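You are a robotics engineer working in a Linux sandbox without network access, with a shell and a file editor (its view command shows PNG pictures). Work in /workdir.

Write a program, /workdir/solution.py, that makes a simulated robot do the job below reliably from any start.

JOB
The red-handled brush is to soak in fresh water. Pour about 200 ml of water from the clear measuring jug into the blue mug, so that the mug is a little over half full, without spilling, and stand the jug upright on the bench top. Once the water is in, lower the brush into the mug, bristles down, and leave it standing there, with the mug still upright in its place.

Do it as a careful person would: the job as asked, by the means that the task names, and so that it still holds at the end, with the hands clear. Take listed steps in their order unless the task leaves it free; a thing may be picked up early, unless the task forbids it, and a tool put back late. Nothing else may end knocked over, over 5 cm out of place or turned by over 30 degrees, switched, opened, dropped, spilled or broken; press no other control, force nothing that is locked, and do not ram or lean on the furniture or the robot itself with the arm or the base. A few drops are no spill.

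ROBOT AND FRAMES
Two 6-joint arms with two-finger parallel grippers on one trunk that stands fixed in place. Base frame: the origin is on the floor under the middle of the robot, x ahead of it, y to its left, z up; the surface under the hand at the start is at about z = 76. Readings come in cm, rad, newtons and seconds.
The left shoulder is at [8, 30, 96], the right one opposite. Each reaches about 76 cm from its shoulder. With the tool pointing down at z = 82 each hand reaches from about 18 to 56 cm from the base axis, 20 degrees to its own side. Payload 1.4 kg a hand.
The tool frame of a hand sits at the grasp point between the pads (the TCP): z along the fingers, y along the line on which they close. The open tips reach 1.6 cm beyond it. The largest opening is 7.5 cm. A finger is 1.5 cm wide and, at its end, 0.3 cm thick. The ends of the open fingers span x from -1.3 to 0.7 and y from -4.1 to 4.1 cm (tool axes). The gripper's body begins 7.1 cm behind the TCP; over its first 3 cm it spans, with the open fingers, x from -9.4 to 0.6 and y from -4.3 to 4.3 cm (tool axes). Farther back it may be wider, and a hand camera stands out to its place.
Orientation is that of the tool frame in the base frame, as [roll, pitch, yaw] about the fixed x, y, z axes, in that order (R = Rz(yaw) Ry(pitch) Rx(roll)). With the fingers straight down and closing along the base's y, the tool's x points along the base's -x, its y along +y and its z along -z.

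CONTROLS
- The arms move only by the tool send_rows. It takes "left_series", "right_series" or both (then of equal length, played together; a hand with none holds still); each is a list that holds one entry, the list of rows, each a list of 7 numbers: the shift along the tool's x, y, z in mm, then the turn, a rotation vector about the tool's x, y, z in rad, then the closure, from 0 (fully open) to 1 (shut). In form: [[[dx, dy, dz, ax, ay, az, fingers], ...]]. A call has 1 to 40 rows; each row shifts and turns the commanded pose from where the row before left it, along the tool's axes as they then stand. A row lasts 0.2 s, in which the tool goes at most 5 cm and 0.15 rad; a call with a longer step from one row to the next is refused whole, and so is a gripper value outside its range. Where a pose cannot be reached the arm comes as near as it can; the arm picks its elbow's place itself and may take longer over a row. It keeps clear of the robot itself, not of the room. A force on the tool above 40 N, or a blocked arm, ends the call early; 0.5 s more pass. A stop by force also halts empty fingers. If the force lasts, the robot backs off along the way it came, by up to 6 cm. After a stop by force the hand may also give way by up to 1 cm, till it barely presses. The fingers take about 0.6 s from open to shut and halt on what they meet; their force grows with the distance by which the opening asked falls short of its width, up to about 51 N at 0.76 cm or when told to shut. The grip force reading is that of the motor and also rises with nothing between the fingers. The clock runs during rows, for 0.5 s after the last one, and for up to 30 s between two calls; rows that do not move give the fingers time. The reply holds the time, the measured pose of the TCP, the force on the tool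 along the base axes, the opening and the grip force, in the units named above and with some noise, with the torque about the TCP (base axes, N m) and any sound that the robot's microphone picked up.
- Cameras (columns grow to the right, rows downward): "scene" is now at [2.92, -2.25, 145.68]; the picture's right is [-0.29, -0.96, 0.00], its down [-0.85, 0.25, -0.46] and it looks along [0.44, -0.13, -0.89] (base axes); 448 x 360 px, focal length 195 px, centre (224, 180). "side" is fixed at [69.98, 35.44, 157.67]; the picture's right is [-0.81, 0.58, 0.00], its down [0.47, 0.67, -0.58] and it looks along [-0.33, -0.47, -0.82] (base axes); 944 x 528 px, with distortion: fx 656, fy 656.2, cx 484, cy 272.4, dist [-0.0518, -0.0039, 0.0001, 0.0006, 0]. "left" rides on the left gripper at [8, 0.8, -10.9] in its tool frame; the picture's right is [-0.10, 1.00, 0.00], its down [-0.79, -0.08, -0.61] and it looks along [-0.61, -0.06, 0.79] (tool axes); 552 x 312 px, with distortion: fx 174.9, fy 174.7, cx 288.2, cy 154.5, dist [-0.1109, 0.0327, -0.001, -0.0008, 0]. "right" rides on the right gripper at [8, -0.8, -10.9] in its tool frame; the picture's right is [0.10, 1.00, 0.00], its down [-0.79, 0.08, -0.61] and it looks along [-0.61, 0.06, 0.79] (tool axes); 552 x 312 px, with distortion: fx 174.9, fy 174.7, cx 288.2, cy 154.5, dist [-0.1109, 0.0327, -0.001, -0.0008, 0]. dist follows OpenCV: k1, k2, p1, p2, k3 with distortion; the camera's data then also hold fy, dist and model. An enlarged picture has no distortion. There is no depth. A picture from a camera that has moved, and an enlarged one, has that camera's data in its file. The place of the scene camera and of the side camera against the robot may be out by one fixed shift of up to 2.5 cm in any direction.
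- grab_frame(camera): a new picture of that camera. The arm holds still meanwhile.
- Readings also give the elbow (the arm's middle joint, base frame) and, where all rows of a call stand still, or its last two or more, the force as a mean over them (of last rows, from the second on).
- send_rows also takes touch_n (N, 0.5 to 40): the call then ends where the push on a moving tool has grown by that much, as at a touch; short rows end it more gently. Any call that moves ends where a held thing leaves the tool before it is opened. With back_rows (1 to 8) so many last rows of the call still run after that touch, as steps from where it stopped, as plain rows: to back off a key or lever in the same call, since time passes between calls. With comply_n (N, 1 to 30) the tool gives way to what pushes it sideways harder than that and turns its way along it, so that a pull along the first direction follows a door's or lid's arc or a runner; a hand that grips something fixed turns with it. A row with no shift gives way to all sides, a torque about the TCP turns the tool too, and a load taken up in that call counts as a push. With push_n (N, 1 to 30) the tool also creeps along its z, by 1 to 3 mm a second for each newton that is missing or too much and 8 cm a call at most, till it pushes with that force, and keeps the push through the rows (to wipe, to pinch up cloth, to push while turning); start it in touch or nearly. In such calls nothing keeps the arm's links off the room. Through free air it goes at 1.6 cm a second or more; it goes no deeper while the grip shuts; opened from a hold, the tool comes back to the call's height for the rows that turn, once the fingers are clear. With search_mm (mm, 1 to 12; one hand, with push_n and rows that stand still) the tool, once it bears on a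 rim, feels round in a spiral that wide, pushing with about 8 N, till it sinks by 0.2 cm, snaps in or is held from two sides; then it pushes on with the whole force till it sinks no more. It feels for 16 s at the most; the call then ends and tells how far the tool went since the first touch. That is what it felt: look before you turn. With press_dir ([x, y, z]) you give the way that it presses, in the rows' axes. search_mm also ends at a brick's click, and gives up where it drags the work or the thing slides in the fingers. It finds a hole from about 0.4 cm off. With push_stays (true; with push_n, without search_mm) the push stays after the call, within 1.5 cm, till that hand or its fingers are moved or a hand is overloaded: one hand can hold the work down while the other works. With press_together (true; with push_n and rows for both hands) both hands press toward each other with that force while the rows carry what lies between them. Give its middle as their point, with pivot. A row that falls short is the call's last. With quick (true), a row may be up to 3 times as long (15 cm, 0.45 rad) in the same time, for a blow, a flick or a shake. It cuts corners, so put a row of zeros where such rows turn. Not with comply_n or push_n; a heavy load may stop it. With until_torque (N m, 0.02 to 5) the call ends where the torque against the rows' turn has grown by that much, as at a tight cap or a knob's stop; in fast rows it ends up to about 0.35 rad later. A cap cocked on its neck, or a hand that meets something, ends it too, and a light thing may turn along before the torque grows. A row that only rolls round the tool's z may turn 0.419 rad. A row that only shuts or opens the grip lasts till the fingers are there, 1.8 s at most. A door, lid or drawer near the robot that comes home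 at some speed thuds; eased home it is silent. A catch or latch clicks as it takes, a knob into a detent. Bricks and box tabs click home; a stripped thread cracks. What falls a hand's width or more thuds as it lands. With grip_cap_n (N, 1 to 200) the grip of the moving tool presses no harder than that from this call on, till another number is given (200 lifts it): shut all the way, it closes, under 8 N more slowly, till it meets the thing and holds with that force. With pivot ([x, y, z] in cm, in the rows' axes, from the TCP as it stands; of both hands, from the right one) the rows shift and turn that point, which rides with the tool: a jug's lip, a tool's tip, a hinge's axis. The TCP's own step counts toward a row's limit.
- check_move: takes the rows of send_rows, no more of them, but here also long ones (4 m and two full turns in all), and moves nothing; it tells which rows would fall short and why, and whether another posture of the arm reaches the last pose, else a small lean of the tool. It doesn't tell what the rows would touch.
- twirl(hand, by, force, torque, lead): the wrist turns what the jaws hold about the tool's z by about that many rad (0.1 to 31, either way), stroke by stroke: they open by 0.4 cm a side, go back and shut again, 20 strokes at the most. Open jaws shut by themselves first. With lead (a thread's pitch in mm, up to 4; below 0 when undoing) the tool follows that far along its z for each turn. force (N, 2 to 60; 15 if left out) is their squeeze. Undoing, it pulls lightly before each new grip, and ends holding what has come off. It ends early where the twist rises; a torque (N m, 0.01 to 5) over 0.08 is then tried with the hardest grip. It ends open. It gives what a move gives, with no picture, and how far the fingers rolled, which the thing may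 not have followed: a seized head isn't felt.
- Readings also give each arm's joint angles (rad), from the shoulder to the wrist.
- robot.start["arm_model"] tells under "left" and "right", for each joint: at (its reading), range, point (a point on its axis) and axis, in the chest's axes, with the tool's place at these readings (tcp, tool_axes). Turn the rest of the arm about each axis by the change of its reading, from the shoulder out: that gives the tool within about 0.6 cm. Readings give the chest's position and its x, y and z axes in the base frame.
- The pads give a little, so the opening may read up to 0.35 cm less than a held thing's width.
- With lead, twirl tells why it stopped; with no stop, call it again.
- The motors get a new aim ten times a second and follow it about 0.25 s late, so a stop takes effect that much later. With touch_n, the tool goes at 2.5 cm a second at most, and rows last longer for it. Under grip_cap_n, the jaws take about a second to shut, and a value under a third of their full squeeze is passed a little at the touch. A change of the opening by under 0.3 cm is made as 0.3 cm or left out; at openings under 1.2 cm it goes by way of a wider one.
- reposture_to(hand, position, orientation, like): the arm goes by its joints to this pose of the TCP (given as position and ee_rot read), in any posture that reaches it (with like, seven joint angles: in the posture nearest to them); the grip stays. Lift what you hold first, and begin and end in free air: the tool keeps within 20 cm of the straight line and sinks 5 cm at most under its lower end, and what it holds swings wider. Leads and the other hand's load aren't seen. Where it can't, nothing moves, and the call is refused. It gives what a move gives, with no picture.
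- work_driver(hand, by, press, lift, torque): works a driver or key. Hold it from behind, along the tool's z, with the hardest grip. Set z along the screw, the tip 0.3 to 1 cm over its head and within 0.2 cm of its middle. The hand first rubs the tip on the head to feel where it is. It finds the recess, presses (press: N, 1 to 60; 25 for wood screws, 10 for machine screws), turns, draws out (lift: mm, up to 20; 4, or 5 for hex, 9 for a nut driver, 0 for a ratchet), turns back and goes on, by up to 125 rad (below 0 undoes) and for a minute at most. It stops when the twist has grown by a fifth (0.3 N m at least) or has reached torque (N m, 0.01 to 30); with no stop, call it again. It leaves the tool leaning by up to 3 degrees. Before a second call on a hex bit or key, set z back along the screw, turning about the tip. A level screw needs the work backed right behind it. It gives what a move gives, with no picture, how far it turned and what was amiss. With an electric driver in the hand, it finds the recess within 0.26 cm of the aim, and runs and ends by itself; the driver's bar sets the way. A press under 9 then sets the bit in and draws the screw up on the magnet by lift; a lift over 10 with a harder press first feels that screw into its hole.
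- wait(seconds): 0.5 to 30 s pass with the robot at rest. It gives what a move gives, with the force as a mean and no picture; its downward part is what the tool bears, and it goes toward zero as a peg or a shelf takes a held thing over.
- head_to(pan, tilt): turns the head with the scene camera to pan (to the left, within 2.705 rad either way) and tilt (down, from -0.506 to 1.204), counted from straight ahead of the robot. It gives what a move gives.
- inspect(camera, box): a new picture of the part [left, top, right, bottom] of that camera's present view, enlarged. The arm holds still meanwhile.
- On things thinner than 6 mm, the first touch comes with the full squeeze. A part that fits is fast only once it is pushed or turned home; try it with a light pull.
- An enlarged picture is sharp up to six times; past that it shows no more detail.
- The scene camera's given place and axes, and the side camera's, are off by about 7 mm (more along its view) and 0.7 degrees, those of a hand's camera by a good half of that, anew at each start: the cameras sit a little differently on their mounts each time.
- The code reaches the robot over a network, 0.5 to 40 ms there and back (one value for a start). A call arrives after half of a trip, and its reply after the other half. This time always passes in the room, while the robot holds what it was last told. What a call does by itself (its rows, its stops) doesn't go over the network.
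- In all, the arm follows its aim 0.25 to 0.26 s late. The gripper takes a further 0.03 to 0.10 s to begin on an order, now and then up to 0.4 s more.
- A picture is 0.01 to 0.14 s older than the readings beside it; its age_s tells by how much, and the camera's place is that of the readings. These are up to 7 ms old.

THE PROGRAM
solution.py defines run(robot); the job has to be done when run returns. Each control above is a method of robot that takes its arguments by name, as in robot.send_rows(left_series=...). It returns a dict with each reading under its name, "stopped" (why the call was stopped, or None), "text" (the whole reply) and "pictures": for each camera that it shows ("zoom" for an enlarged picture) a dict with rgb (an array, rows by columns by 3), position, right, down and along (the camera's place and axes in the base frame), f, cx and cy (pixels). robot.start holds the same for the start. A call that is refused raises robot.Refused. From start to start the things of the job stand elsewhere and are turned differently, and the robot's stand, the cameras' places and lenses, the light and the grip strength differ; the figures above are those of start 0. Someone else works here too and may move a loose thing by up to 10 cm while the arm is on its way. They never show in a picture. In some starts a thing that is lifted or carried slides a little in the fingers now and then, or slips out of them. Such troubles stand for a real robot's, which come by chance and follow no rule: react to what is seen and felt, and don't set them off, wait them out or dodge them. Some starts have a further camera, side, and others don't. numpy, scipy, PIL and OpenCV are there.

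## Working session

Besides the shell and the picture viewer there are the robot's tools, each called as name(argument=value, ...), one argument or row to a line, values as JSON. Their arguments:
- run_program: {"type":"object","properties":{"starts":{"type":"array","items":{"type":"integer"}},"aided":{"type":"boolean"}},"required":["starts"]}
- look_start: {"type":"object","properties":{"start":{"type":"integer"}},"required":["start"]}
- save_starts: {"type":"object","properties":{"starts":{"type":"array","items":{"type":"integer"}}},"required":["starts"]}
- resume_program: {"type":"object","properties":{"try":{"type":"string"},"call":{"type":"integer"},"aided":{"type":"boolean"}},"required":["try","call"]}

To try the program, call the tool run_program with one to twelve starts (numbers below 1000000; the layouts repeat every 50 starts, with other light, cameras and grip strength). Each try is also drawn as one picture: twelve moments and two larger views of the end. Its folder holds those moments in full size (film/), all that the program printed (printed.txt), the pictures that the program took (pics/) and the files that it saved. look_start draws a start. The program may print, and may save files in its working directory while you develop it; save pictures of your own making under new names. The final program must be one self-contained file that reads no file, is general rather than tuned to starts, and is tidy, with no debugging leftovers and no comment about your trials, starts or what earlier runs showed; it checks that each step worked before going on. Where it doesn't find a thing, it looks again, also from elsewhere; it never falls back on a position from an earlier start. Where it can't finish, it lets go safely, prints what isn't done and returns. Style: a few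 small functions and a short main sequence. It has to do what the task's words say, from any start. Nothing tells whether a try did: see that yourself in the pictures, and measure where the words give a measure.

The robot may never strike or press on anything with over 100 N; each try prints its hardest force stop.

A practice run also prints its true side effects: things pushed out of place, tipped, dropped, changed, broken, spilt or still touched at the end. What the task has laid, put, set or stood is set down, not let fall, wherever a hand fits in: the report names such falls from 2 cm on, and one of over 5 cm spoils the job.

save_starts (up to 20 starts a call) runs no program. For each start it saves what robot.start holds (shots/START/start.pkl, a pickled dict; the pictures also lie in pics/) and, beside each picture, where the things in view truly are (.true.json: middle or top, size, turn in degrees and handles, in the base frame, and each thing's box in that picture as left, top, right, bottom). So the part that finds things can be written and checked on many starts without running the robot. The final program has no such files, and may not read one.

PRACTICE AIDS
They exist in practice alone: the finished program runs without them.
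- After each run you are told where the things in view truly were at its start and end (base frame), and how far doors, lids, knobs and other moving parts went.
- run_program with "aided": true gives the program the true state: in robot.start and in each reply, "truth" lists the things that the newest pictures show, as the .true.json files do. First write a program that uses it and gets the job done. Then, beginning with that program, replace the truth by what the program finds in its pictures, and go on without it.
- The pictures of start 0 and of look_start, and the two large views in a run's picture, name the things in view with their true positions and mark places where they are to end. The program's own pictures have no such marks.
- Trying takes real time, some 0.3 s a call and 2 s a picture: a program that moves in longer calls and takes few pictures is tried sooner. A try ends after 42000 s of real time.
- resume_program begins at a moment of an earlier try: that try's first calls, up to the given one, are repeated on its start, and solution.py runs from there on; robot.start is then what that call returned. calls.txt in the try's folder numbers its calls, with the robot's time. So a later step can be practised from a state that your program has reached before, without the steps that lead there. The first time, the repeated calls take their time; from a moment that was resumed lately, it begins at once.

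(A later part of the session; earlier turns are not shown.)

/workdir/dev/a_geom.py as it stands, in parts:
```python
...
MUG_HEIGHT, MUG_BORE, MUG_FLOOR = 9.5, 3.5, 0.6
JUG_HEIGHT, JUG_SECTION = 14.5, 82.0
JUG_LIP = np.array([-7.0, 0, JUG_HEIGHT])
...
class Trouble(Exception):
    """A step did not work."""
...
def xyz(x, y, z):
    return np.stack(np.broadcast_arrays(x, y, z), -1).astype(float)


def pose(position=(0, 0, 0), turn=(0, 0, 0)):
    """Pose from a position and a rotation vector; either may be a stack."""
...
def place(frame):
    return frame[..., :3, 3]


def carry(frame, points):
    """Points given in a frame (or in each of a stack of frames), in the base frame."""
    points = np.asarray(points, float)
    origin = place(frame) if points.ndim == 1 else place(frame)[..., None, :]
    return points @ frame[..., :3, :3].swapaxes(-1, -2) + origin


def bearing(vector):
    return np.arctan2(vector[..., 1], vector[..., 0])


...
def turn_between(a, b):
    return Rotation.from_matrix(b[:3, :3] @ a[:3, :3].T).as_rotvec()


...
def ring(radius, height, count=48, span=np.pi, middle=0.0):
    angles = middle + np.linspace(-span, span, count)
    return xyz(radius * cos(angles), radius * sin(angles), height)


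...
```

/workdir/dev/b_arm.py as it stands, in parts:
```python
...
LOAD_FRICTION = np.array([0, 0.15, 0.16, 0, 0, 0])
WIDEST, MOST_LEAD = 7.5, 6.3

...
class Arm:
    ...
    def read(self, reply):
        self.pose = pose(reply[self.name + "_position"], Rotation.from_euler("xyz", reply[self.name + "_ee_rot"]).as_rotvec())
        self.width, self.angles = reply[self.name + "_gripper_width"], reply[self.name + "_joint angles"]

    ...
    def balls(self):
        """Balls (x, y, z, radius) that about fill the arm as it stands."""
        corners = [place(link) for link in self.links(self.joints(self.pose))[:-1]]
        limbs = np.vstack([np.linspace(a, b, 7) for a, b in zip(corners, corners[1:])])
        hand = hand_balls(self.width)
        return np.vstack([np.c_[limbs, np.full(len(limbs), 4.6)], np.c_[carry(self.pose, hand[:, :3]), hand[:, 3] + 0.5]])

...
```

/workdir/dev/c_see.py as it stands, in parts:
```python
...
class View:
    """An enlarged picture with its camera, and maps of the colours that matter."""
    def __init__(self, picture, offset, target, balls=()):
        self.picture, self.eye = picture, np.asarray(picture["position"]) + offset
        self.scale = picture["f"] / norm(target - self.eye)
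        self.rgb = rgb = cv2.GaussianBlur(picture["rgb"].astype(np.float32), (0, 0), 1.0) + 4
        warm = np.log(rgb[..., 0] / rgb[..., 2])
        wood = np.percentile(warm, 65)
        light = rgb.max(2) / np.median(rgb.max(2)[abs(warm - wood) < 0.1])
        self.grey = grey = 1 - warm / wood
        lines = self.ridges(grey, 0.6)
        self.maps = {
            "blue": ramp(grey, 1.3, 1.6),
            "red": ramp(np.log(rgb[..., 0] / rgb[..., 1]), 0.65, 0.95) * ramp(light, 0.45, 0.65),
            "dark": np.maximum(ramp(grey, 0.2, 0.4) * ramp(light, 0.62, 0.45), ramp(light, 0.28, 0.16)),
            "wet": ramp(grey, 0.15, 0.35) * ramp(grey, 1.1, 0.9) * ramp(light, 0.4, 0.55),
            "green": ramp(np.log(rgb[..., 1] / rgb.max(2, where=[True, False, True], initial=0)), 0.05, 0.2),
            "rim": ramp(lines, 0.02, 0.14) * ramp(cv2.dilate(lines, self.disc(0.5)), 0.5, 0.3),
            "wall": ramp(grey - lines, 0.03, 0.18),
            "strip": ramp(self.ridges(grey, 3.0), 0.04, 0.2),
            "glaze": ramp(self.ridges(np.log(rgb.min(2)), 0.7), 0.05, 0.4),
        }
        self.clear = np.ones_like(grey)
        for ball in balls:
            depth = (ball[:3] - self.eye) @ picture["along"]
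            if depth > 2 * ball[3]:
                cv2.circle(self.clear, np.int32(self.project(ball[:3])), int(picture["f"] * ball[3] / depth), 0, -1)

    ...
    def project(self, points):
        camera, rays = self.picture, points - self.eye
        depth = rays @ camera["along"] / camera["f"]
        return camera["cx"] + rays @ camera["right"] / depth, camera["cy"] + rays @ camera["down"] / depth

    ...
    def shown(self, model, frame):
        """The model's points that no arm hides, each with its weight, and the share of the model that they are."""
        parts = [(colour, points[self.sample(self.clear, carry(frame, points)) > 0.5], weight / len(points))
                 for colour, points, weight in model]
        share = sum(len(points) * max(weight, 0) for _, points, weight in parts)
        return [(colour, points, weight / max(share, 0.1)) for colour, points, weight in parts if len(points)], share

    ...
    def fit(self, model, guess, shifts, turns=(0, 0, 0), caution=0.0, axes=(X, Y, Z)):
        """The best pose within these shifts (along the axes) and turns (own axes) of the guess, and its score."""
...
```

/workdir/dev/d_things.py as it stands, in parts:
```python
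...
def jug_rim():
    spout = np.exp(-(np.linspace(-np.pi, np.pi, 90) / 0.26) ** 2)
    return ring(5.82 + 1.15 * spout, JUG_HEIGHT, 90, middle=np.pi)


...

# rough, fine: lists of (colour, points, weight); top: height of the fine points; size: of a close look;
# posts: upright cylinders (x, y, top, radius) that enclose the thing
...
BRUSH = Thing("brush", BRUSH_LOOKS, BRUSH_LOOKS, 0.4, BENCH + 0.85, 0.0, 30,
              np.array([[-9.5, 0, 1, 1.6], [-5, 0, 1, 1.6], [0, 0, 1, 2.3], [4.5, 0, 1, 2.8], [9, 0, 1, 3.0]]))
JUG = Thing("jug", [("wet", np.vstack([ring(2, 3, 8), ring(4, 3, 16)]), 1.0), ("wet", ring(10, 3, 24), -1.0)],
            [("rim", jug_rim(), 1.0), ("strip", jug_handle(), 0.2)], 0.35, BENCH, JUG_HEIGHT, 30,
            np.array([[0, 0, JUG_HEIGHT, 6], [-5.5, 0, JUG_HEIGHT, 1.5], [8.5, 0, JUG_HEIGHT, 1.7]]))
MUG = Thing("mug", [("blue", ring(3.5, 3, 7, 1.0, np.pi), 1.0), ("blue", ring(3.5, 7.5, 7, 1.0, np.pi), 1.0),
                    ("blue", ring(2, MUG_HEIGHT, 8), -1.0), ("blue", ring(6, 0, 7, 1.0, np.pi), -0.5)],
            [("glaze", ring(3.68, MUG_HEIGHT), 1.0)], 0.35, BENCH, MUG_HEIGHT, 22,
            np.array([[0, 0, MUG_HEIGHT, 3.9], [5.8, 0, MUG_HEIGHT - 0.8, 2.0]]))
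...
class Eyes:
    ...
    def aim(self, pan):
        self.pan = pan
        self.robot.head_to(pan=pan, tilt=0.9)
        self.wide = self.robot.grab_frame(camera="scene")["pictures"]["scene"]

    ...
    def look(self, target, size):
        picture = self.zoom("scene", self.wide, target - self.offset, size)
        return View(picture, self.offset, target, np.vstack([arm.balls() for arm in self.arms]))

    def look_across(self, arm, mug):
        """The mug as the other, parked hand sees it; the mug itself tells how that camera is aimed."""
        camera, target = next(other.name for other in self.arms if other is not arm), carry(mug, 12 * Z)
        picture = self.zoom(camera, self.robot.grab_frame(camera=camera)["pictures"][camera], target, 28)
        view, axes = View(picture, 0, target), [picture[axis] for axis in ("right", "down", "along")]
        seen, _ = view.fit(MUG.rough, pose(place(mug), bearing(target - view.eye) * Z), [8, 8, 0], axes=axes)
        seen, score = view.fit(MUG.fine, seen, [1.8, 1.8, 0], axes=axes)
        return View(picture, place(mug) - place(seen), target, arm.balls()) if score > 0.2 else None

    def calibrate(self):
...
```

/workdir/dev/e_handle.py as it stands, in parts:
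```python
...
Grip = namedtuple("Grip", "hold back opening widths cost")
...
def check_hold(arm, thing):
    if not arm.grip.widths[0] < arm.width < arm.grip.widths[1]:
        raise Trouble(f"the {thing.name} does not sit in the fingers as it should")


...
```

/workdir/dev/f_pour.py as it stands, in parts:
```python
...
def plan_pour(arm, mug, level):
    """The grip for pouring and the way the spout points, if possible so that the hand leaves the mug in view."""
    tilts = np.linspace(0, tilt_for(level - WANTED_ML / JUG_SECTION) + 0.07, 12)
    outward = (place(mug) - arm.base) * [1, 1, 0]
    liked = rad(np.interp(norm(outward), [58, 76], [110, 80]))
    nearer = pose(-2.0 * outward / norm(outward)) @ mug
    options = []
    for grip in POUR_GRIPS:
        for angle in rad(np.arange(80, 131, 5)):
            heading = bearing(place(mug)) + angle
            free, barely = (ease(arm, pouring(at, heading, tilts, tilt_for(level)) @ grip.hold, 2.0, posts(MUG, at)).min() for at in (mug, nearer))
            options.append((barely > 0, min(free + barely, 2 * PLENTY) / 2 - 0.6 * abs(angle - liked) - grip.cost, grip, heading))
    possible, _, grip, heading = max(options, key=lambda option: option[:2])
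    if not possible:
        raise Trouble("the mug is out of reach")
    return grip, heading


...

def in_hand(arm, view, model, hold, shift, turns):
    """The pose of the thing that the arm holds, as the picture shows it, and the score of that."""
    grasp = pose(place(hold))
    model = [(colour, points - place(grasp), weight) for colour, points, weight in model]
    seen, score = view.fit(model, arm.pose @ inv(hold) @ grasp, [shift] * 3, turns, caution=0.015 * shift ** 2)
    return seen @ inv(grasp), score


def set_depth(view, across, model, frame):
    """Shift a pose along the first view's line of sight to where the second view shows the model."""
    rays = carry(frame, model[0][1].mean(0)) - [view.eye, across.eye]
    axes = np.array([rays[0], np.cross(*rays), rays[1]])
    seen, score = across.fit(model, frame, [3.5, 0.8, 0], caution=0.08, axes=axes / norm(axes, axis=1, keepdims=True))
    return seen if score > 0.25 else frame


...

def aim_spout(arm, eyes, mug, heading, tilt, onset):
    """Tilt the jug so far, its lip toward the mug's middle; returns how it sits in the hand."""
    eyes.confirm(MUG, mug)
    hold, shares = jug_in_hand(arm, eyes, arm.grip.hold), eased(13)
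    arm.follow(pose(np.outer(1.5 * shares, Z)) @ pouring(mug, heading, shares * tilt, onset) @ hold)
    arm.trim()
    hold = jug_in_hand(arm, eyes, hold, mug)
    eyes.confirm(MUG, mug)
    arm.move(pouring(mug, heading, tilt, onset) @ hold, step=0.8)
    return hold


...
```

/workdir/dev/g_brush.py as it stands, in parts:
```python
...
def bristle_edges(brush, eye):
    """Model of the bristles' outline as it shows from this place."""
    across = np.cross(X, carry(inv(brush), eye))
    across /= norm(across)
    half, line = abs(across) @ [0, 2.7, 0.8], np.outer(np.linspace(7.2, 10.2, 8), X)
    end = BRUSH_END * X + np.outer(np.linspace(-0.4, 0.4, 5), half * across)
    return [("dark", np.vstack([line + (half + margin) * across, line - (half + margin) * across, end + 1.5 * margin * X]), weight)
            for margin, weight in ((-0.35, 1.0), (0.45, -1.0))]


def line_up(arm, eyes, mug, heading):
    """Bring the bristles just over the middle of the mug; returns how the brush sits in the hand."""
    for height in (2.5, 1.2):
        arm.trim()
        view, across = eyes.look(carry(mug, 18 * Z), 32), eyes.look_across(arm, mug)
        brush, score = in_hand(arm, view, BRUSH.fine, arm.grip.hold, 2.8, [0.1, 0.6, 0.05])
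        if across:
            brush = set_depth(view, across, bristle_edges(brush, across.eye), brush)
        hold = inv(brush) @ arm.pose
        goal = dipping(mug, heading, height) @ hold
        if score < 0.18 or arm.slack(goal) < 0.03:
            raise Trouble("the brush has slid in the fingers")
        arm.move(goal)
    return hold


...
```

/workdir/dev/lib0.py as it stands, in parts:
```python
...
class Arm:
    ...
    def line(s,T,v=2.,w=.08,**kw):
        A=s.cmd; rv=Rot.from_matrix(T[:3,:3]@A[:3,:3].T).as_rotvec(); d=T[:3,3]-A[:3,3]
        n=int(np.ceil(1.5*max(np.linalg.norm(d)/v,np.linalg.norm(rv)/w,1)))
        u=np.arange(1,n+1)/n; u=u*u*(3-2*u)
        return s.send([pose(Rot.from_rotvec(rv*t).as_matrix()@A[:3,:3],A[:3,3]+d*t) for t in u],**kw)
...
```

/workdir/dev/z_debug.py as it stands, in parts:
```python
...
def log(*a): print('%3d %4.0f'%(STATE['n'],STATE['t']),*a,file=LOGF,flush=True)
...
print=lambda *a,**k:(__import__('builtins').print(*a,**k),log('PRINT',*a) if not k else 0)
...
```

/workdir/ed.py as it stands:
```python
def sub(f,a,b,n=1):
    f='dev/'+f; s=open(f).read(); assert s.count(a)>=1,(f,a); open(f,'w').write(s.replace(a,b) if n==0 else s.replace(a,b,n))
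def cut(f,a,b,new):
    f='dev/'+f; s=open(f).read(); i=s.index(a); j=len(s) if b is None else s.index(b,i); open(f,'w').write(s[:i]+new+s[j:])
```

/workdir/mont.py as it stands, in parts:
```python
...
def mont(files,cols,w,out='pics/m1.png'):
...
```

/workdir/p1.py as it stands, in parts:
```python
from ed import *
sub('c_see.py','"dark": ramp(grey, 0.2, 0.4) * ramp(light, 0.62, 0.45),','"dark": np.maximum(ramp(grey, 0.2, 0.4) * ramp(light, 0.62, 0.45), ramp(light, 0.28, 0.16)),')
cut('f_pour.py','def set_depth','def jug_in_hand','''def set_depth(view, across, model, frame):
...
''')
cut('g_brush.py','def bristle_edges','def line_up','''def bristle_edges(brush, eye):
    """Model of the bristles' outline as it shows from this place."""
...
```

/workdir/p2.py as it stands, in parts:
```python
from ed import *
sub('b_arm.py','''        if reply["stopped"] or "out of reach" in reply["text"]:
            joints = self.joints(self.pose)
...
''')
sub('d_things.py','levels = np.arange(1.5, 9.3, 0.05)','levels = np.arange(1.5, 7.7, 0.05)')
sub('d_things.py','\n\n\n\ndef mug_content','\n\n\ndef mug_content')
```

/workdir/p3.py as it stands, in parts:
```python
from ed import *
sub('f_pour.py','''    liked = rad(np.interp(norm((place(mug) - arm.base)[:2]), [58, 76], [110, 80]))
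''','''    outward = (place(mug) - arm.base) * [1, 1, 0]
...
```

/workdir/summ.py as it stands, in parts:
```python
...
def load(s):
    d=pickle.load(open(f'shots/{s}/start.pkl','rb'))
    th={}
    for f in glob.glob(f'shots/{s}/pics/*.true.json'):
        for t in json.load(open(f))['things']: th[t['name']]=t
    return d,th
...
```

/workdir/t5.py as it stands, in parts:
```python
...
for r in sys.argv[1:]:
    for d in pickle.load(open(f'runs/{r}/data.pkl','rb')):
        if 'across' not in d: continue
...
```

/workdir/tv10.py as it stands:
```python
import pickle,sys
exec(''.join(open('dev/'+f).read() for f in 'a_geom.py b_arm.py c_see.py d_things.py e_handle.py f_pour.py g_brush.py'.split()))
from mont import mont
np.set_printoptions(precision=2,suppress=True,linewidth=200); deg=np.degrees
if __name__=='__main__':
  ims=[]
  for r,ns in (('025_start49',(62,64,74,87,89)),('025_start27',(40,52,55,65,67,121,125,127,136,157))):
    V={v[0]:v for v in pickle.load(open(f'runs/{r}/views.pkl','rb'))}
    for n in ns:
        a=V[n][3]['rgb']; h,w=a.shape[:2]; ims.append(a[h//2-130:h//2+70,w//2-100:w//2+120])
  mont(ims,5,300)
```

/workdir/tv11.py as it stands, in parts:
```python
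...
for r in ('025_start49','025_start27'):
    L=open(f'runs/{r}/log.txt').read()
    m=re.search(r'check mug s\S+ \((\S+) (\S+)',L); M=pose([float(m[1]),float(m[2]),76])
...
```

View /workdir/pics/m1.png

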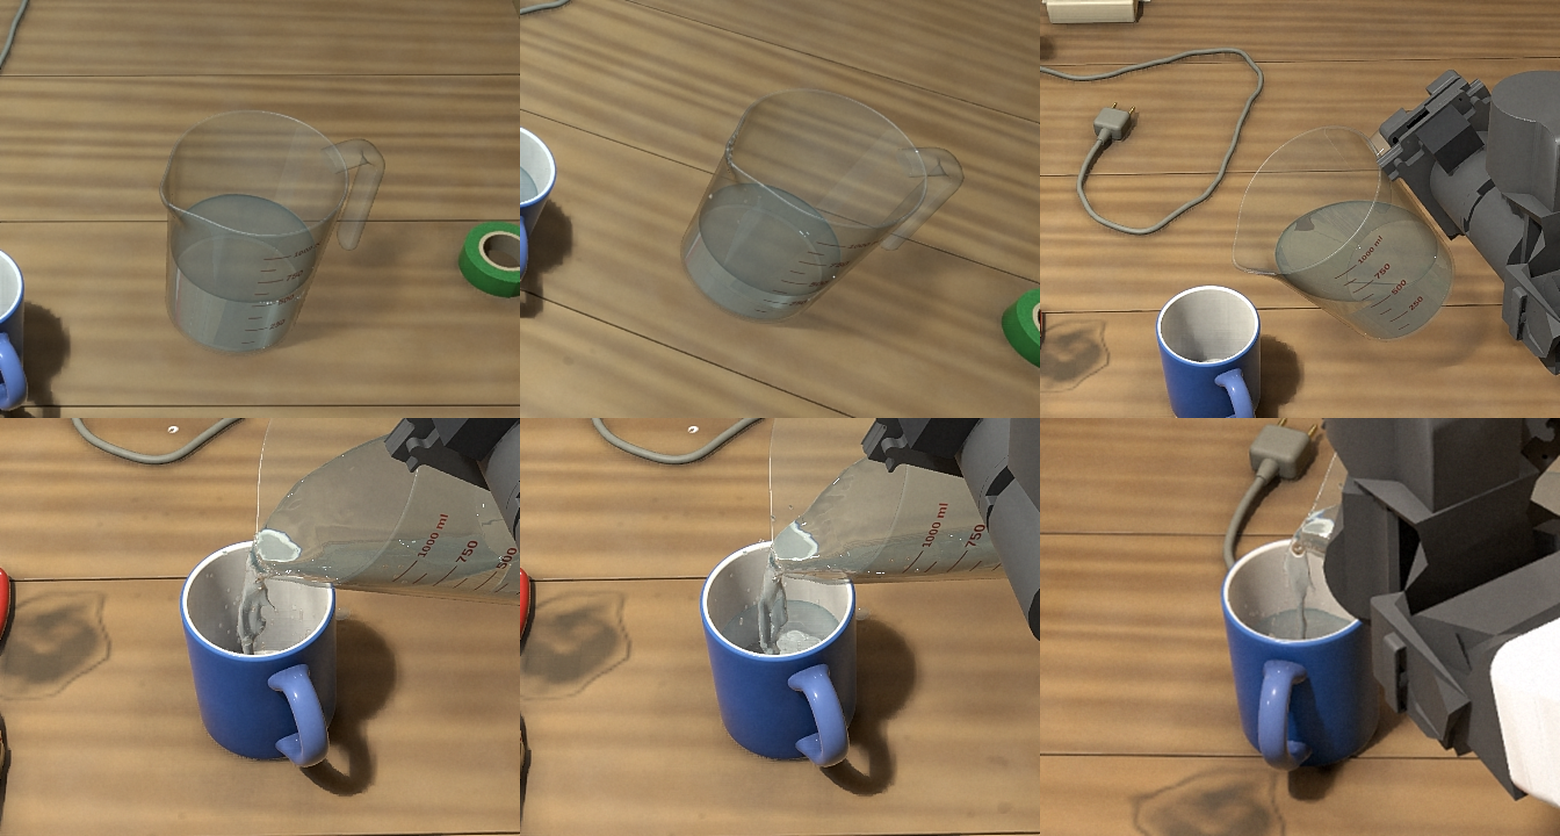

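```bash
cd /workdir; cat > t2.py <<'E'
from tv10 import *
import re
ims=[]
for s in (40,14,15,39,31,12,19,22):
    r=f'030_start{s}'
    V={v[0]:v for v in pickle.load(open(f'runs/{r}/views.pkl','rb'))}
    L=open(f'runs/{r}/log.txt').read().split('\n')
    ns=[int(l.split()[0]) for l in L if ' level ' in l][-2:]
    for n in ns:
        l=[l for l in L if l.split() and int(l.split()[0])==n and 'check jug' in l][0]
        m=re.search(r'\((\S+) (\S+) \S+ (\S+)\)',l); J=pose([float(m[1]),float(m[2]),76],Z*rad(float(m[3])))
        x=V[n]; v=View(x[3],x[1],x[2][0])
        z,a=np.meshgrid(np.arange(13,0,-.04),rad(np.arange(-130,-50,.5)),indexing='ij'); R=4.8+.065*z
        P=carry(J,xyz(R*cos(a),R*sin(a),z).reshape(-1,3)).reshape(z.shape+(3,)); u,w=v.project(P)
        im=cv2.remap(x[3]['rgb'],np.float32(u),np.float32(w),cv2.INTER_CUBIC); im=np.uint8(np.clip((im-im.mean())*2.+128,0,255))
        for k in range(1,13): cv2.line(im,(0,int((13-k)/.04)),(8,int((13-k)/.04)),(255,255,0)); cv2.putText(im,str(k),(9,int((13-k)/.04)+4),0,.35,(255,255,0))
        cv2.putText(im,str(s),(100,14),0,.5,(255,255,255)); ims.append(im)
mont(ims,8,195)
E
python t2.py
```

```text
(no output)
```

View /workdir/pics/m1.png

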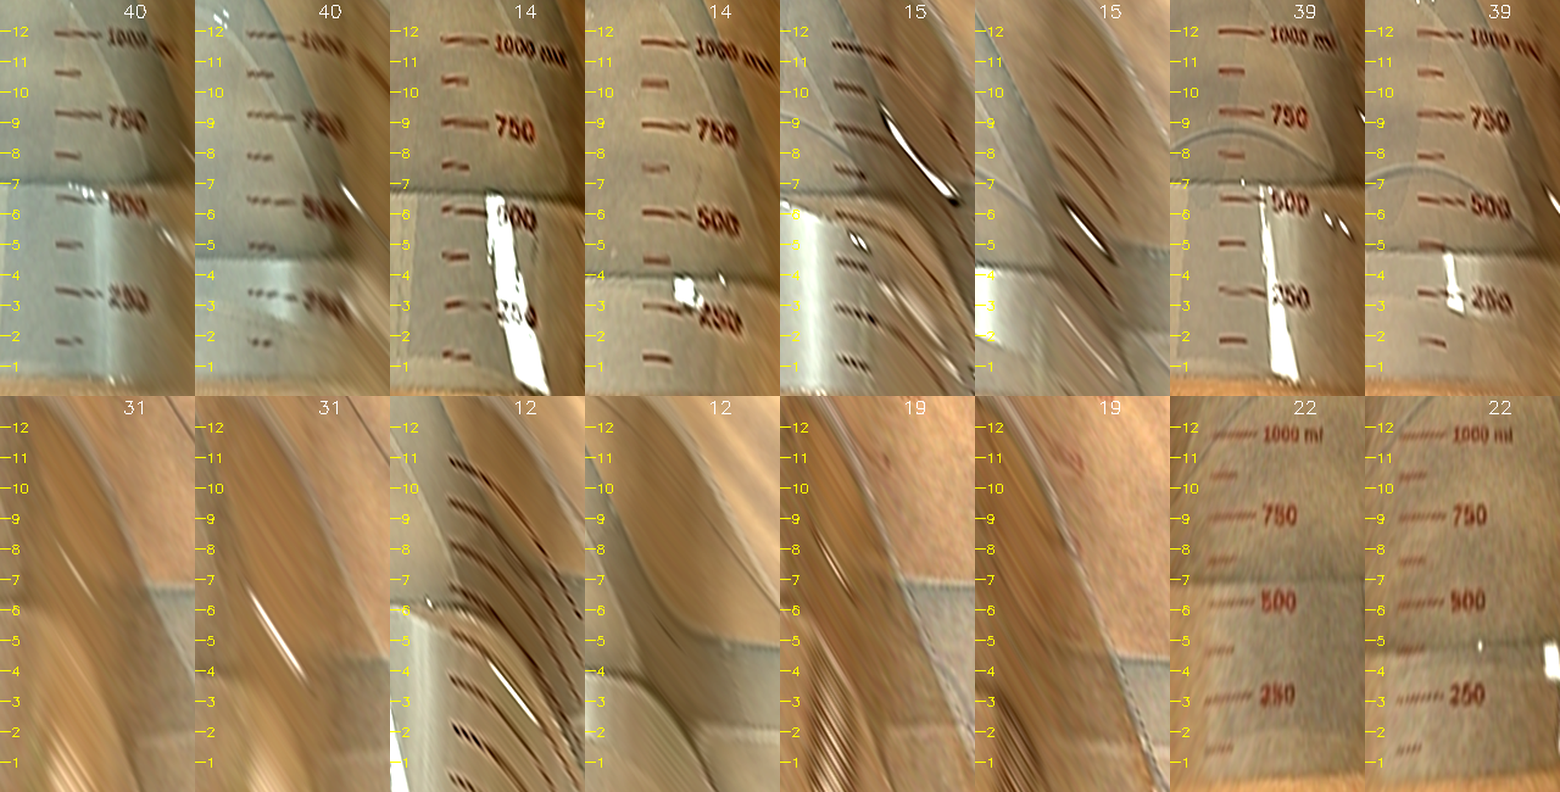

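```bash
cd /workdir; grep -h across runs/030_start*/log.txt | awk '{printf "%s %s|", $1,$4}'; echo; ls runs/030_start12/pics | sed -n '1,200p' | grep png | tr '\n' ' ' | cut -c1-900; echo; cat runs/030_start12/pics/116_zoom.json 2>/dev/null | tr -d '\n ' | cut -c1-500; grep across runs/030_start{12,31,40,22,7,42}/log.txt
```

```text
116 s0.12|205 s0.52|210 s0.55|93 s0.25|182 s0.37|187 s0.34|92 s0.32|193 s0.30|293 s0.64|298 s0.59|69 s0.37|200 s0.39|205 s0.31|103 s0.24|235 s0.50|240 s0.11|93 s0.21|154 s0.52|159 s0.51|97 s0.29|160 s0.48|165 s0.49|90 s0.20|207 s0.40|212 s0.42|97 s0.28|160 s0.50|165 s0.50|98 s0.21|187 s0.51|192 s0.52|
000_left.png 000_right.png 000_scene.png 000_side.png 002_scene.png 011_zoom.png 017_zoom.png 023_zoom.png 024_zoom.png 026_zoom.png 027_zoom.png 028_zoom.png 033_zoom.png 036_zoom.png 049_zoom.png 050_zoom.png 051_zoom.png 052_zoom.png 053_zoom.png 058_zoom.png 061_zoom.png 083_zoom.png 084_zoom.png 085_zoom.png 086_zoom.png 087_zoom.png 092_zoom.png 096_zoom.png 111_zoom.png 112_zoom.png 136_zoom.png 137_left.png 138_zoom.png 139_zoom.png 150_zoom.png 152_zoom.png 154_zoom.png 156_zoom.png 158_zoom.png 160_zoom.png 162_zoom.png 176_zoom.png 177_zoom.png 178_zoom.png 179_zoom.png 180_zoom.png 181_zoom.png 182_zoom.png 183_zoom.png 184_zoom.png 185_zoom.png 186_zoom.png 191_zoom.png 194_zoom.png 211_zoom.png 212_zoom.png 213_zoom.png 214_zoom.png 215_zoom.png 216_zoom.png 220_zoom.png 224_zoom.png 232_zoom.png 235_zoom.png 236_right.png 237_zoom.png 240_zoom.png 241_right.png 242_zoom.pn

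runs/030_start12/log.txt:116  143 across s0.12 None
runs/030_start12/log.txt:205  254 across s0.52 [ 0.1 -0.1  0.5]
runs/030_start12/log.txt:210  256 across s0.55 [ 0.  -0.1  0.5]
runs/030_start31/log.txt: 93  114 across s0.21 [-0.4 -0.4 -3.1]
runs/030_start31/log.txt:154  182 across s0.52 [-0.3  0.2 -1.5]
runs/030_start31/log.txt:159  185 across s0.51 [-0.3  0.3 -1.5]
runs/030_start40/log.txt: 90  106 across s0.20 None
runs/030_start40/log.txt:207  239 across s0.40 [ 0.7 -0.7  1.3]
runs/030_start40/log.txt:212  242 across s0.42 [ 1.  -1.   1.5]
runs/030_start22/log.txt:103  125 across s0.24 [0.8 0.8 3.3]
runs/030_start22/log.txt:235  295 across s0.50 [ 0.4 -0.4 -1.9]
runs/030_start22/log.txt:240  298 across s0.11 None
runs/030_start7/log.txt: 98  114 across s0.21 [ 1.8  1.7 -1.1]
runs/030_start7/log.txt:187  222 across s0.51 [ 1.2 -1.1 -1.8]
runs/030_start7/log.txt:192  225 across s0.52 [ 1.2 -1.1 -1.8]
runs/030_start42/log.txt: 97  116 across s0.28 [-0.3 -0.3 -1.9]
runs/030_start42/log.txt:160  190 across s0.50 [ 1.5 -1.5 -3. ]
runs/030_start42/log.txt:165  192 across s0.50 [ 1.6 -1.5 -3. ]
```

```bash
cd /workdir; cat > tv13.py <<'E'
from tv10 import *
import glob,json,re,os
from PIL import Image
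def loadpic(f):
    j=json.load(open(f[:-4]+'.json')); p={k:(np.array(v) if isinstance(v,list) else v) for k,v in j.items()}; p['rgb']=np.array(Image.open(f).convert('RGB')); return p
def cases(runs):
  for r in runs:
    L=open(r+'/log.txt').read().split('\n'); mugs=[]; M=None
    for l in L:
        m=re.search(r'check mug s\S+ \((\S+) (\S+) \S+ (\S+)\)',l)
        if m: M=pose([float(m[1]),float(m[2]),76],Z*rad(float(m[3])))
        if ' across ' in l: mugs.append(M)
    fs=sorted(glob.glob(r+'/pics/*.png')); zs=[fs[i+1] for i,f in enumerate(fs) if f.endswith(('left.png','right.png')) and '000_' not in f]
    assert len(zs)==len(mugs),(r,zs)
    for f,M in zip(zs,mugs): yield f,loadpic(f),M
if __name__=='__main__':
  ims=[]
  for f,p,mug in cases(['runs/030_start%d'%s for s in (12,31,40,22,7,42)]):
    target=carry(mug,12*Z); view,axes=View(p,0,target),[p[a] for a in ('right','down','along')]
    r,s0=view.fit(MUG.rough,pose(place(mug),bearing(target-view.eye)*Z),[8,8,0],axes=axes)
    s,sc=view.fit(MUG.fine,r,[1.8,1.8,0],axes=axes)
    a=p['rgb'].copy()
    for P,c in ((r,(255,0,255)),(s,(255,255,0))):
        for u,w in np.transpose(view.project(carry(P,ring(3.68,9.5,20)))): cv2.circle(a,(int(u),int(w)),1,c,-1)
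    cv2.putText(a,'%s %.2f %.2f'%(f[14:-9],s0,sc),(5,20),0,.7,(255,255,255),2)
    if sc<.3 or 'start7' in f or 'start42' in f: ims.append(a)
  mont(ims,4,400)
E
python tv13.py
```

```text
(no output)
```

View /workdir/pics/m1.png

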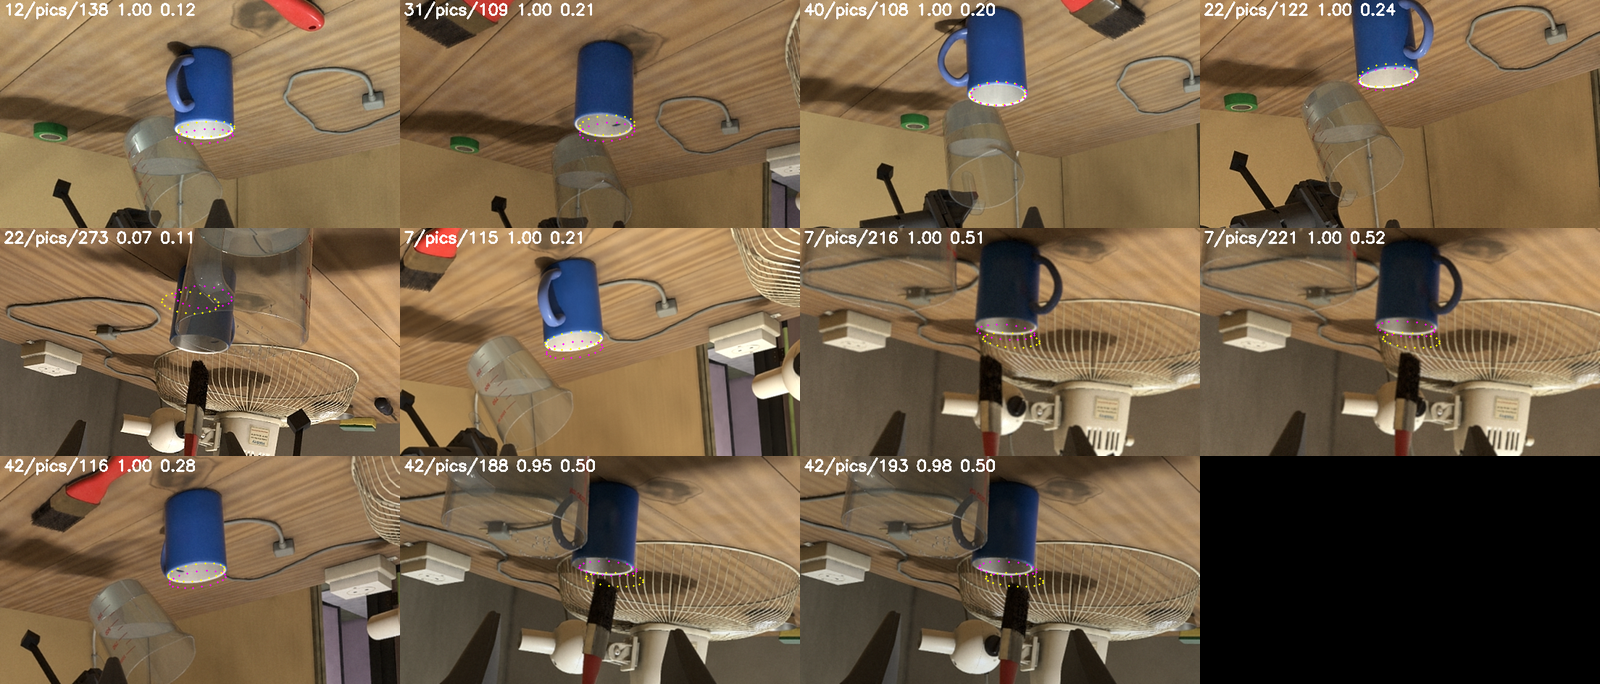

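```bash
cd /workdir; cat > p4.py <<'E'
from ed import *
sub('d_things.py','''# rough, fine: lists''','''def mug_outline(margin):
    """The mug's sides and near rim, for a camera that looks along x."""
    half, z = 3.9 + margin, np.linspace(2, 8.5, 7)
    return np.vstack([xyz(-0.3, half, z), xyz(-0.3, -half, z), ring(3.9, MUG_HEIGHT - 0.15 + margin, 14, 1.0, np.pi)])


# rough, fine: lists''')
sub('d_things.py','''        seen, score = view.fit(MUG.fine, seen, [1.8, 1.8, 0], axes=axes)
        return View(picture, place(mug) - place(seen), target, arm.balls()) if score > 0.2 else None
''','''        seen, score = view.fit([("blue", mug_outline(-0.25), 1.0), ("blue", mug_outline(0.25), -1.0)], seen, [2, 2, 0], axes=axes)
        return View(picture, place(mug) - place(seen), target, arm.balls()) if score > 0.4 else None
''')
E
python p4.py; cat > tv14.py <<'E'
from tv13 import *
S={}
_f=View.fit
def fit(*a,**k):
    r=_f(*a,**k); S['s']=r[1]; return r
View.fit=fit
class E(Eyes):
    def __init__(s,p): s.p=p; s.arms=[A,B]; s.robot=s
    def zoom(s,*a): return s.p
    def grab_frame(s,camera): return {'pictures':{camera:None}}
class A: balls=lambda:np.zeros((0,4))
class B: name='x'
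for r in sys.argv[1:]:
    r='runs/'+r; D=pickle.load(open(r+'/data.pkl','rb')); V={v[0]:v for v in pickle.load(open(r+'/views.pkl','rb'))}
    L=[l.split() for l in open(r+'/log.txt')]; hn=[int(l[0]) for l in L if l[2:3]==['inhand']]; an=[int(l[0]) for l in L if l[2:3]==['across']]
    for (f,p,mug),n in zip(cases([r]),an):
        d=D[hn.index(n if n in hn else n-2)]; br=abs(d['hold'][2,3])<3; pt=[11,0,0] if br else JUG_LIP
        v=E(p).look_across(A,mug); sm=S['s']; fr=d['pose']@inv(d['est']); h=View(d['view'],d['offset'],d['target']); rim=jug_rim(); g=fr
        if v: g=set_depth(h,v,bristle_edges(fr,v.eye) if br else [("rim", rim[rim[:, 0] < 0], 1.0)],fr)
        dm=place(d['M'])-place(mug); ray=carry(fr,pt)-h.eye; ray/=norm(ray); e0=carry(d['T'],pt)-carry(fr,pt)-dm
        print(r[5:],'brush' if br else 'jug  ','%.2f %.2f'%(sm,S['s']),'%5.1f'%(e0@ray),(carry(d['T'],pt)-carry(g,pt)-dm).round(1))
E
python tv14.py 029_start48 029_start0 029_start7 $(cd runs; ls -d 030_*) | sort -k2,2 -s
```

```text
029_start48 brush 0.70 0.95   1.1 [ 0.7  0.3 -0.3]
029_start48 brush 0.64 0.95   1.5 [ 0.7  0.1 -0.2]
029_start0 brush 0.80 1.00   1.7 [-0.4 -0.2  0.1]
029_start0 brush 0.79 0.95   2.1 [-0.4 -0.3  0.4]
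030_start12 brush 0.77 0.99   2.7 [-0.5  0.2  0.3]
030_start12 brush 0.76 0.81   4.0 [ 0.1  0.5 -0.6]
030_start14 brush 0.82 0.99  -1.1 [ 0.   0.1 -0.1]
030_start14 brush 0.76 0.99  -0.9 [-0.1  0.3 -0. ]
030_start15 brush 0.67 0.87   0.4 [-0.5  0.1  0.3]
030_start15 brush 0.67 0.96   1.2 [-0.1  0.4  0. ]
030_start19 brush 0.40 0.40   1.1 [ 0.2 -0.2 -1.4]
030_start19 brush 0.41 0.93   1.3 [-0.6 -0.5  0.2]
030_start22 brush 0.07 0.07  -0.6 [-0.7  0.3  0.2]
030_start22 brush 0.07 0.07   0.0 [-0.   0.3 -0. ]
030_start31 brush 0.69 0.90   3.5 [ 0.   0.3 -0. ]
030_start31 brush 0.69 0.88   3.9 [ 0.1  0.1 -0.4]
030_start39 brush 0.60 0.95  -0.5 [-0.4  0.1  0.2]
030_start39 brush 0.60 0.94   0.2 [-0.2  0.3  0.1]
030_start40 brush 0.58 1.00  -0.6 [-0.5  0.   0.2]
030_start40 brush 0.59 0.99  -0.5 [-0.1  0.2  0.1]
030_start42 brush 0.75 0.73   1.2 [-0.1  0.1 -0.1]
030_start42 brush 0.74 0.78   1.8 [-0.  -0.  -0.3]
030_start7 brush 0.68 0.87  -0.5 [-0.5  0.1 -0.3]
030_start7 brush 0.71 0.85   0.2 [-0.2  0.5 -0.3]
029_start48 jug   0.71 0.78   2.5 [-0.6 -0.   0.5]
029_start48 jug   0.70 0.80   2.6 [-0.5  0.1  0.4]
029_start48 jug   0.70 0.79   2.8 [-0.3  0.1  0.4]
029_start0 jug   0.79 0.72   2.7 [0.7 0.3 0.3]
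029_start7 jug   0.78 0.40   1.9 [-0.6  0.3  0.5]
030_start12 jug   0.77 0.17   3.7 [ 3.1  0.3 -2.2]
030_start14 jug   0.74 0.75   1.9 [-0.3  0.4  0.6]
030_start15 jug   0.81 0.75   1.8 [1.1 0.7 0.5]
030_start15 jug   0.81 0.79   1.4 [0.6 0.5 0.3]
030_start19 jug   0.67 0.59   2.1 [-0.6  0.1  0.4]
030_start22 jug   0.80 0.61   0.6 [-0.5  0.1  0.4]
030_start31 jug   0.58 0.16   3.4 [ 2.3  0.4 -2.5]
030_start39 jug   0.79 0.57   1.0 [1.4 0.7 0.6]
030_start40 jug   0.82 0.78   0.3 [0.3 0.4 0.6]
030_start42 jug   0.82 0.49   0.6 [-0.6  0.2  0.4]
030_start7 jug   0.79 0.42   2.0 [0.4 0.2 0.4]
```

```bash
cd /workdir; cat > t8.py <<'E'
from tv10 import *
import glob
R={}
for r in sorted(glob.glob('runs/029_*')+glob.glob('runs/030_*')+glob.glob('runs/026_*')):
    try: D=pickle.load(open(r+'/data.pkl','rb'))
    except: continue
    for d in D:
        if d['T'] is None: continue
        br=abs(d['hold'][2,3])<3; pt=[11,0,0] if br else JUG_LIP; N=d['pose']@inv(d['hold']); F=d['pose']@inv(d['est']); eye=np.array(d['view']['position'])+d['offset']
        ray=carry(N,pt)-eye; ray/=norm(ray); e=lambda P,p:(carry(d['T'],p)-carry(P,p))
        k='brush' if br else 'jug up' if N[2,2]>.95 else 'jug tilt'
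        R.setdefault(k,[]).append([e(N,place(d['hold']))@ray,e(N,pt)@ray,e(F,pt)@ray,*e(N,place(d['hold'])),*e(N,pt)])
for k,v in R.items():
    v=np.array(v); print(k,len(v)); print(v.mean(0),'\n',v.std(0),'\n',v.min(0),'\n',v.max(0))
E
python t8.py
```

```text
jug up 31
[ 1.08  1.    1.21  0.92  0.13 -0.61  0.11  0.17 -1.4 ] 
 [0.73 0.78 0.61 0.62 0.27 0.5  0.7  0.27 0.67] 
 [-0.53 -0.78 -0.37 -0.22 -0.33 -1.7  -1.17 -0.59 -2.64] 
 [2.5  2.24 2.26 2.19 0.55 0.58 2.13 0.65 0.3 ]
jug tilt 22
[ 1.26  1.29  1.63  0.96  0.09 -0.8   0.24 -0.29 -1.66] 
 [0.72 0.75 0.89 0.57 0.29 0.53 0.76 0.37 0.69] 
 [ 0.24 -0.24 -0.02  0.29 -0.72 -1.97 -1.61 -0.96 -2.95] 
 [ 2.66  2.45  3.26  2.15  0.53  0.19  1.55  0.55 -0.65]
brush 108
[ 1.27  0.65  1.77  0.44 -0.23 -1.37 -0.57 -0.08 -1.5 ] 
 [0.63 0.67 1.13 0.37 0.18 0.59 0.94 0.53 0.65] 
 [-0.61 -0.56 -1.03 -0.69 -0.58 -3.46 -2.42 -1.33 -3.87] 
 [3.54 2.8  3.81 1.48 0.41 0.18 3.51 1.18 0.24]
```

```bash
cd /workdir; cat > p5.py <<'E'
from ed import *
sub('a_geom.py','''def bearing(vector):''','''def unit(vectors):
    return vectors / norm(vectors, axis=-1, keepdims=True)


def bearing(vector):''')
sub('c_see.py','''        self.scale = picture["f"] / norm(target - self.eye)
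''','''        ray = target - self.eye
        self.scale, self.axes = picture["f"] / norm(ray), unit(np.array([np.cross(ray, Z), np.cross(np.cross(ray, Z), ray), ray]))
''')
sub('d_things.py','''        view, axes = View(picture, 0, target), [picture[axis] for axis in ("right", "down", "along")]
''','''        view = View(picture, 0, target)
''')
sub('d_things.py','axes=axes','axes=view.axes',0)
cut('f_pour.py','def in_hand','def aim_spout','''def in_hand(arm, view, model, shift, turns):
    """The pose of the thing that the arm holds, as the picture shows it, and the score of that."""
    grasp = pose(place(arm.grip.hold))
    model = [(colour, points - place(grasp), weight) for colour, points, weight in model]
    guess = pose(DROOP) @ arm.pose @ inv(arm.grip.hold) @ grasp
    seen, score = view.fit(model, guess, [shift, shift, 0], turns, caution=0.015 * shift ** 2, axes=view.axes)
    return seen @ inv(grasp), score


def set_depth(view, across, model, frame):
    """Shift a pose along the first view's line of sight to where the second view shows the model."""
    first, second = carry(frame, model[0][1].mean(0)) - [view.eye, across.eye]
    seen, score = across.fit(model, frame, [3.0, 0.8, 0], caution=0.08, axes=unit(np.array([first, np.cross(first, second), second])))
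    return seen if score > 0.25 else frame


def jug_in_hand(arm, eyes, mug=None):
    """The tool's pose in the jug's frame; over the mug, as two cameras see it."""
    rim = jug_rim()
    out = 0.25 * (unit(rim * [1, 1, 0]) + Z)
    view = eyes.look(carry(arm.pose @ inv(arm.grip.hold), [-1, 0, JUG_HEIGHT - 1]), JUG.size)
    jug, score = in_hand(arm, view, [("rim", rim, 0.7), ("wall", rim - out, 0.3), ("wall", rim + out, -0.3)], 1.8, [0.14, 0.26, 0.24])
    check_hold(arm, JUG)
    if score < 0.2:
        raise Trouble("the jug has slid in the fingers")
    across = mug is not None and eyes.look_across(arm, mug)
    if across:
        jug = set_depth(view, across, [("rim", rim[rim[:, 0] < 0], 1.0)], jug)
    return inv(jug) @ arm.pose


''')
sub('f_pour.py','jug_in_hand(arm, eyes, arm.grip.hold)','jug_in_hand(arm, eyes)')
sub('f_pour.py','jug_in_hand(arm, eyes, hold, mug)','jug_in_hand(arm, eyes, mug)')
sub('f_pour.py','pose(-2.0 * outward / norm(outward))','pose(-2.0 * unit(outward))')
sub('g_brush.py','in_hand(arm, view, BRUSH.fine, arm.grip.hold, 2.8,','in_hand(arm, view, BRUSH.fine, 2.8,')
sub('g_brush.py','''    across = np.cross(X, carry(inv(brush), eye))
    across /= norm(across)
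''','''    across = unit(np.cross(X, carry(inv(brush), eye)))
''')
sub('b_arm.py','''WIDEST, MOST_LEAD''','''DROOP = np.array([0.7, 0, -1.0])  # about how far a loaded hand hangs from where the motors read it
WIDEST, MOST_LEAD''')
E
python p5.py; python - <<'E'
s=open('/workdir/tv14.py').read()
s=s.replace("fr=d['pose']@inv(d['est']); h=View(d['view'],d['offset'],d['target']); rim=jug_rim(); g=fr",
"""h=View(d['view'],d['offset'],d['target'],d.get('balls',())); rim=jug_rim(); out=0.25*(unit(rim*[1,1,0])+Z)
        class AR: pose=d['pose']; grip=Grip(d['hold'],0,0,0,0)
        fr,s1=in_hand(AR,h,BRUSH.fine,2.8,[.1,.6,.05]) if br else in_hand(AR,h,[("rim", rim, 0.7), ("wall", rim - out, 0.3), ("wall", rim + out, -0.3)], 1.8, [0.14, 0.26, 0.24]); g=fr""")
s=s.replace("'%.2f %.2f'%(sm,S['s'])","'%.2f %.2f %.2f'%(s1,sm,S['s'])").replace(".round(1))",".round(1),deg(turn_between(g,d['T'])@g[:3,:3]).round(0))")
open('/workdir/tv14.py','w').write(s)
E
python tv14.py 029_start48 029_start0 029_start7 $(cd runs; ls -d 030_*) | sort -k2,2 -s
```

```text
029_start48 brush 0.54 0.70 0.94  -0.4 [ 0.6  0.2 -0.3] [ 0. -1. -0.]
029_start48 brush 0.50 0.65 0.95   0.1 [ 0.8  0.1 -0.2] [-1.  1.  0.]
029_start0 brush 0.68 0.80 1.00   0.6 [-0.4 -0.1  0.1] [ 0.  1. -0.]
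029_start0 brush 0.63 0.79 0.95   0.6 [-0.4 -0.2  0.3] [-0.  2.  0.]
030_start12 brush 0.65 0.77 0.99   2.1 [-0.5  0.1  0.3] [ 0. -1.  2.]
030_start12 brush 0.63 0.76 1.00   2.4 [-0.3  0.4  0.2] [-1. -1.  1.]
030_start14 brush 0.54 0.82 0.99  -2.1 [ 0.1  0.1 -0. ] [ 0. -2.  4.]
030_start14 brush 0.56 0.76 0.97  -2.1 [-0.   0.3 -0. ] [ 0. -3.  3.]
030_start15 brush 0.68 0.68 0.74  -0.3 [-0.4  0.1  0.3] [ 1.  1. -1.]
030_start15 brush 0.70 0.67 0.94  -0.3 [-0.2  0.5 -0. ] [ 1. -0. -2.]
030_start19 brush 0.57 0.40 0.57  -0.1 [-0.8 -0.1 -0.6] [ 0. -2.  2.]
030_start19 brush 0.56 0.41 0.92   0.0 [-0.7 -0.7  0.2] [-0. -1.  3.]
030_start22 brush 0.72 0.07 0.72  -2.1 [-1.9  0.2  1.1] [ 1. -1.  1.]
030_start22 brush 0.57 0.07 0.57  -1.4 [-1.1  0.2  1. ] [ 0.  2. -1.]
030_start31 brush 0.33 0.70 0.92   2.8 [0.  0.2 0.1] [-0.  2. -1.]
030_start31 brush 0.51 0.70 0.99   2.8 [-0.   0.1 -0.2] [0. 1. 0.]
030_start39 brush 0.59 0.60 0.90  -1.2 [-0.4  0.1  0.2] [ 0. -1. -0.]
030_start39 brush 0.73 0.60 0.87  -1.0 [-0.2  0.3  0.1] [ 0. -1. -0.]
030_start40 brush 0.67 0.58 1.00  -1.3 [-0.5  0.   0.2] [ 0. -1.  1.]
030_start40 brush 0.83 0.59 0.99  -1.2 [-0.1  0.3  0.2] [ 0. -1. -0.]
030_start42 brush 0.61 0.76 0.75   0.5 [-0.1  0.1 -0.1] [-0. -1.  0.]
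030_start42 brush 0.66 0.75 0.73   1.0 [ 0.   0.  -0.3] [0. 0. 0.]
030_start7 brush 0.64 0.68 0.84  -1.2 [-0.5  0.1 -0.3] [ 0. -2.  2.]
030_start7 brush 0.65 0.71 0.85  -1.0 [-0.5  0.2 -0.2] [-1. -1.  1.]
029_start48 jug   0.41 0.72 0.79   1.6 [-0.6  0.   0.4] [-1.  0.  1.]
029_start48 jug   0.38 0.72 0.73   0.3 [-1.1  0.   0.3] [-1. -0.  5.]
029_start48 jug   0.37 0.72 0.69  -0.1 [-1.1  0.   0.2] [-3.  0.  7.]
029_start0 jug   0.39 0.81 0.69  -0.2 [0.1 0.4 0.1] [-2. -3.  1.]
029_start7 jug   0.36 0.83 0.35  -0.1 [-0.6  0.2  0.3] [-3.  2.  5.]
030_start12 jug   0.27 0.75 0.61  -0.3 [0.8 0.6 0. ] [-8.  2.  5.]
030_start14 jug   0.39 0.75 0.51   1.2 [-1.   0.4  0.5] [-9. -0.  1.]
030_start15 jug   0.50 0.84 0.75   0.7 [1.3 0.8 0.3] [-6. -0. -3.]
030_start15 jug   0.49 0.84 0.80   0.1 [0.5 0.5 0.2] [-1. -1. -1.]
030_start19 jug   0.38 0.69 0.53  -1.3 [-1.4  0.4  0.3] [-0. -3.  3.]
030_start22 jug   0.42 0.78 0.57  -0.4 [-0.4  0.3  0.5] [-1. -0. -1.]
030_start31 jug   0.37 0.55 0.21   0.6 [-0.2  0.2 -1. ] [-1. -3.  2.]
030_start39 jug   0.44 0.79 0.56  -0.5 [1.5 0.7 0.6] [-8.  2. -1.]
030_start40 jug   0.51 0.82 0.78  -0.7 [0.2 0.4 0.7] [-1. -0.  0.]
030_start42 jug   0.32 0.81 0.52  -1.5 [-0.5  0.1  0.2] [0. 2. 5.]
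030_start7 jug   0.34 0.85 0.37   0.3 [0.4 0.2 0.3] [-7.  1.  3.]
```

```bash
cd /workdir; cat > t9.py <<'E'
from tv10 import *
V={v[0]:v for v in pickle.load(open('runs/030_start40/views.pkl','rb'))}
print([n for n in V if 120<n<140]); ims=[]
for n in (126,130,134):
    x=V[n]; v=View(x[3],x[1],x[2][0]); r,s=v.fit(JUG.rough,pose([x[2][0][0],x[2][0][1],76]),[28,38,0]); print(n,place(r),s,v.score(v.shown(JUG.rough,pose([60.4,-13.8,76]))[0],pose([[60.4,-13.8,76]]),.1))
    ims+=[x[3]['rgb'],np.uint8(v.maps['wet']*255)]
mont(ims,3,520)
E
python t9.py
```

```text
[124, 125, 126, 127, 130, 131, 134, 135, 136, 137, 138, 139]
126 [ 72.54 -20.18  76.  ] 0.8546508625149727 [0.81]
130 [ 71.7  -20.49  76.  ] 0.8464820384979248 [0.79]
134 [ 59.77 -12.8   76.  ] 0.9281484633684158 [0.83]
```

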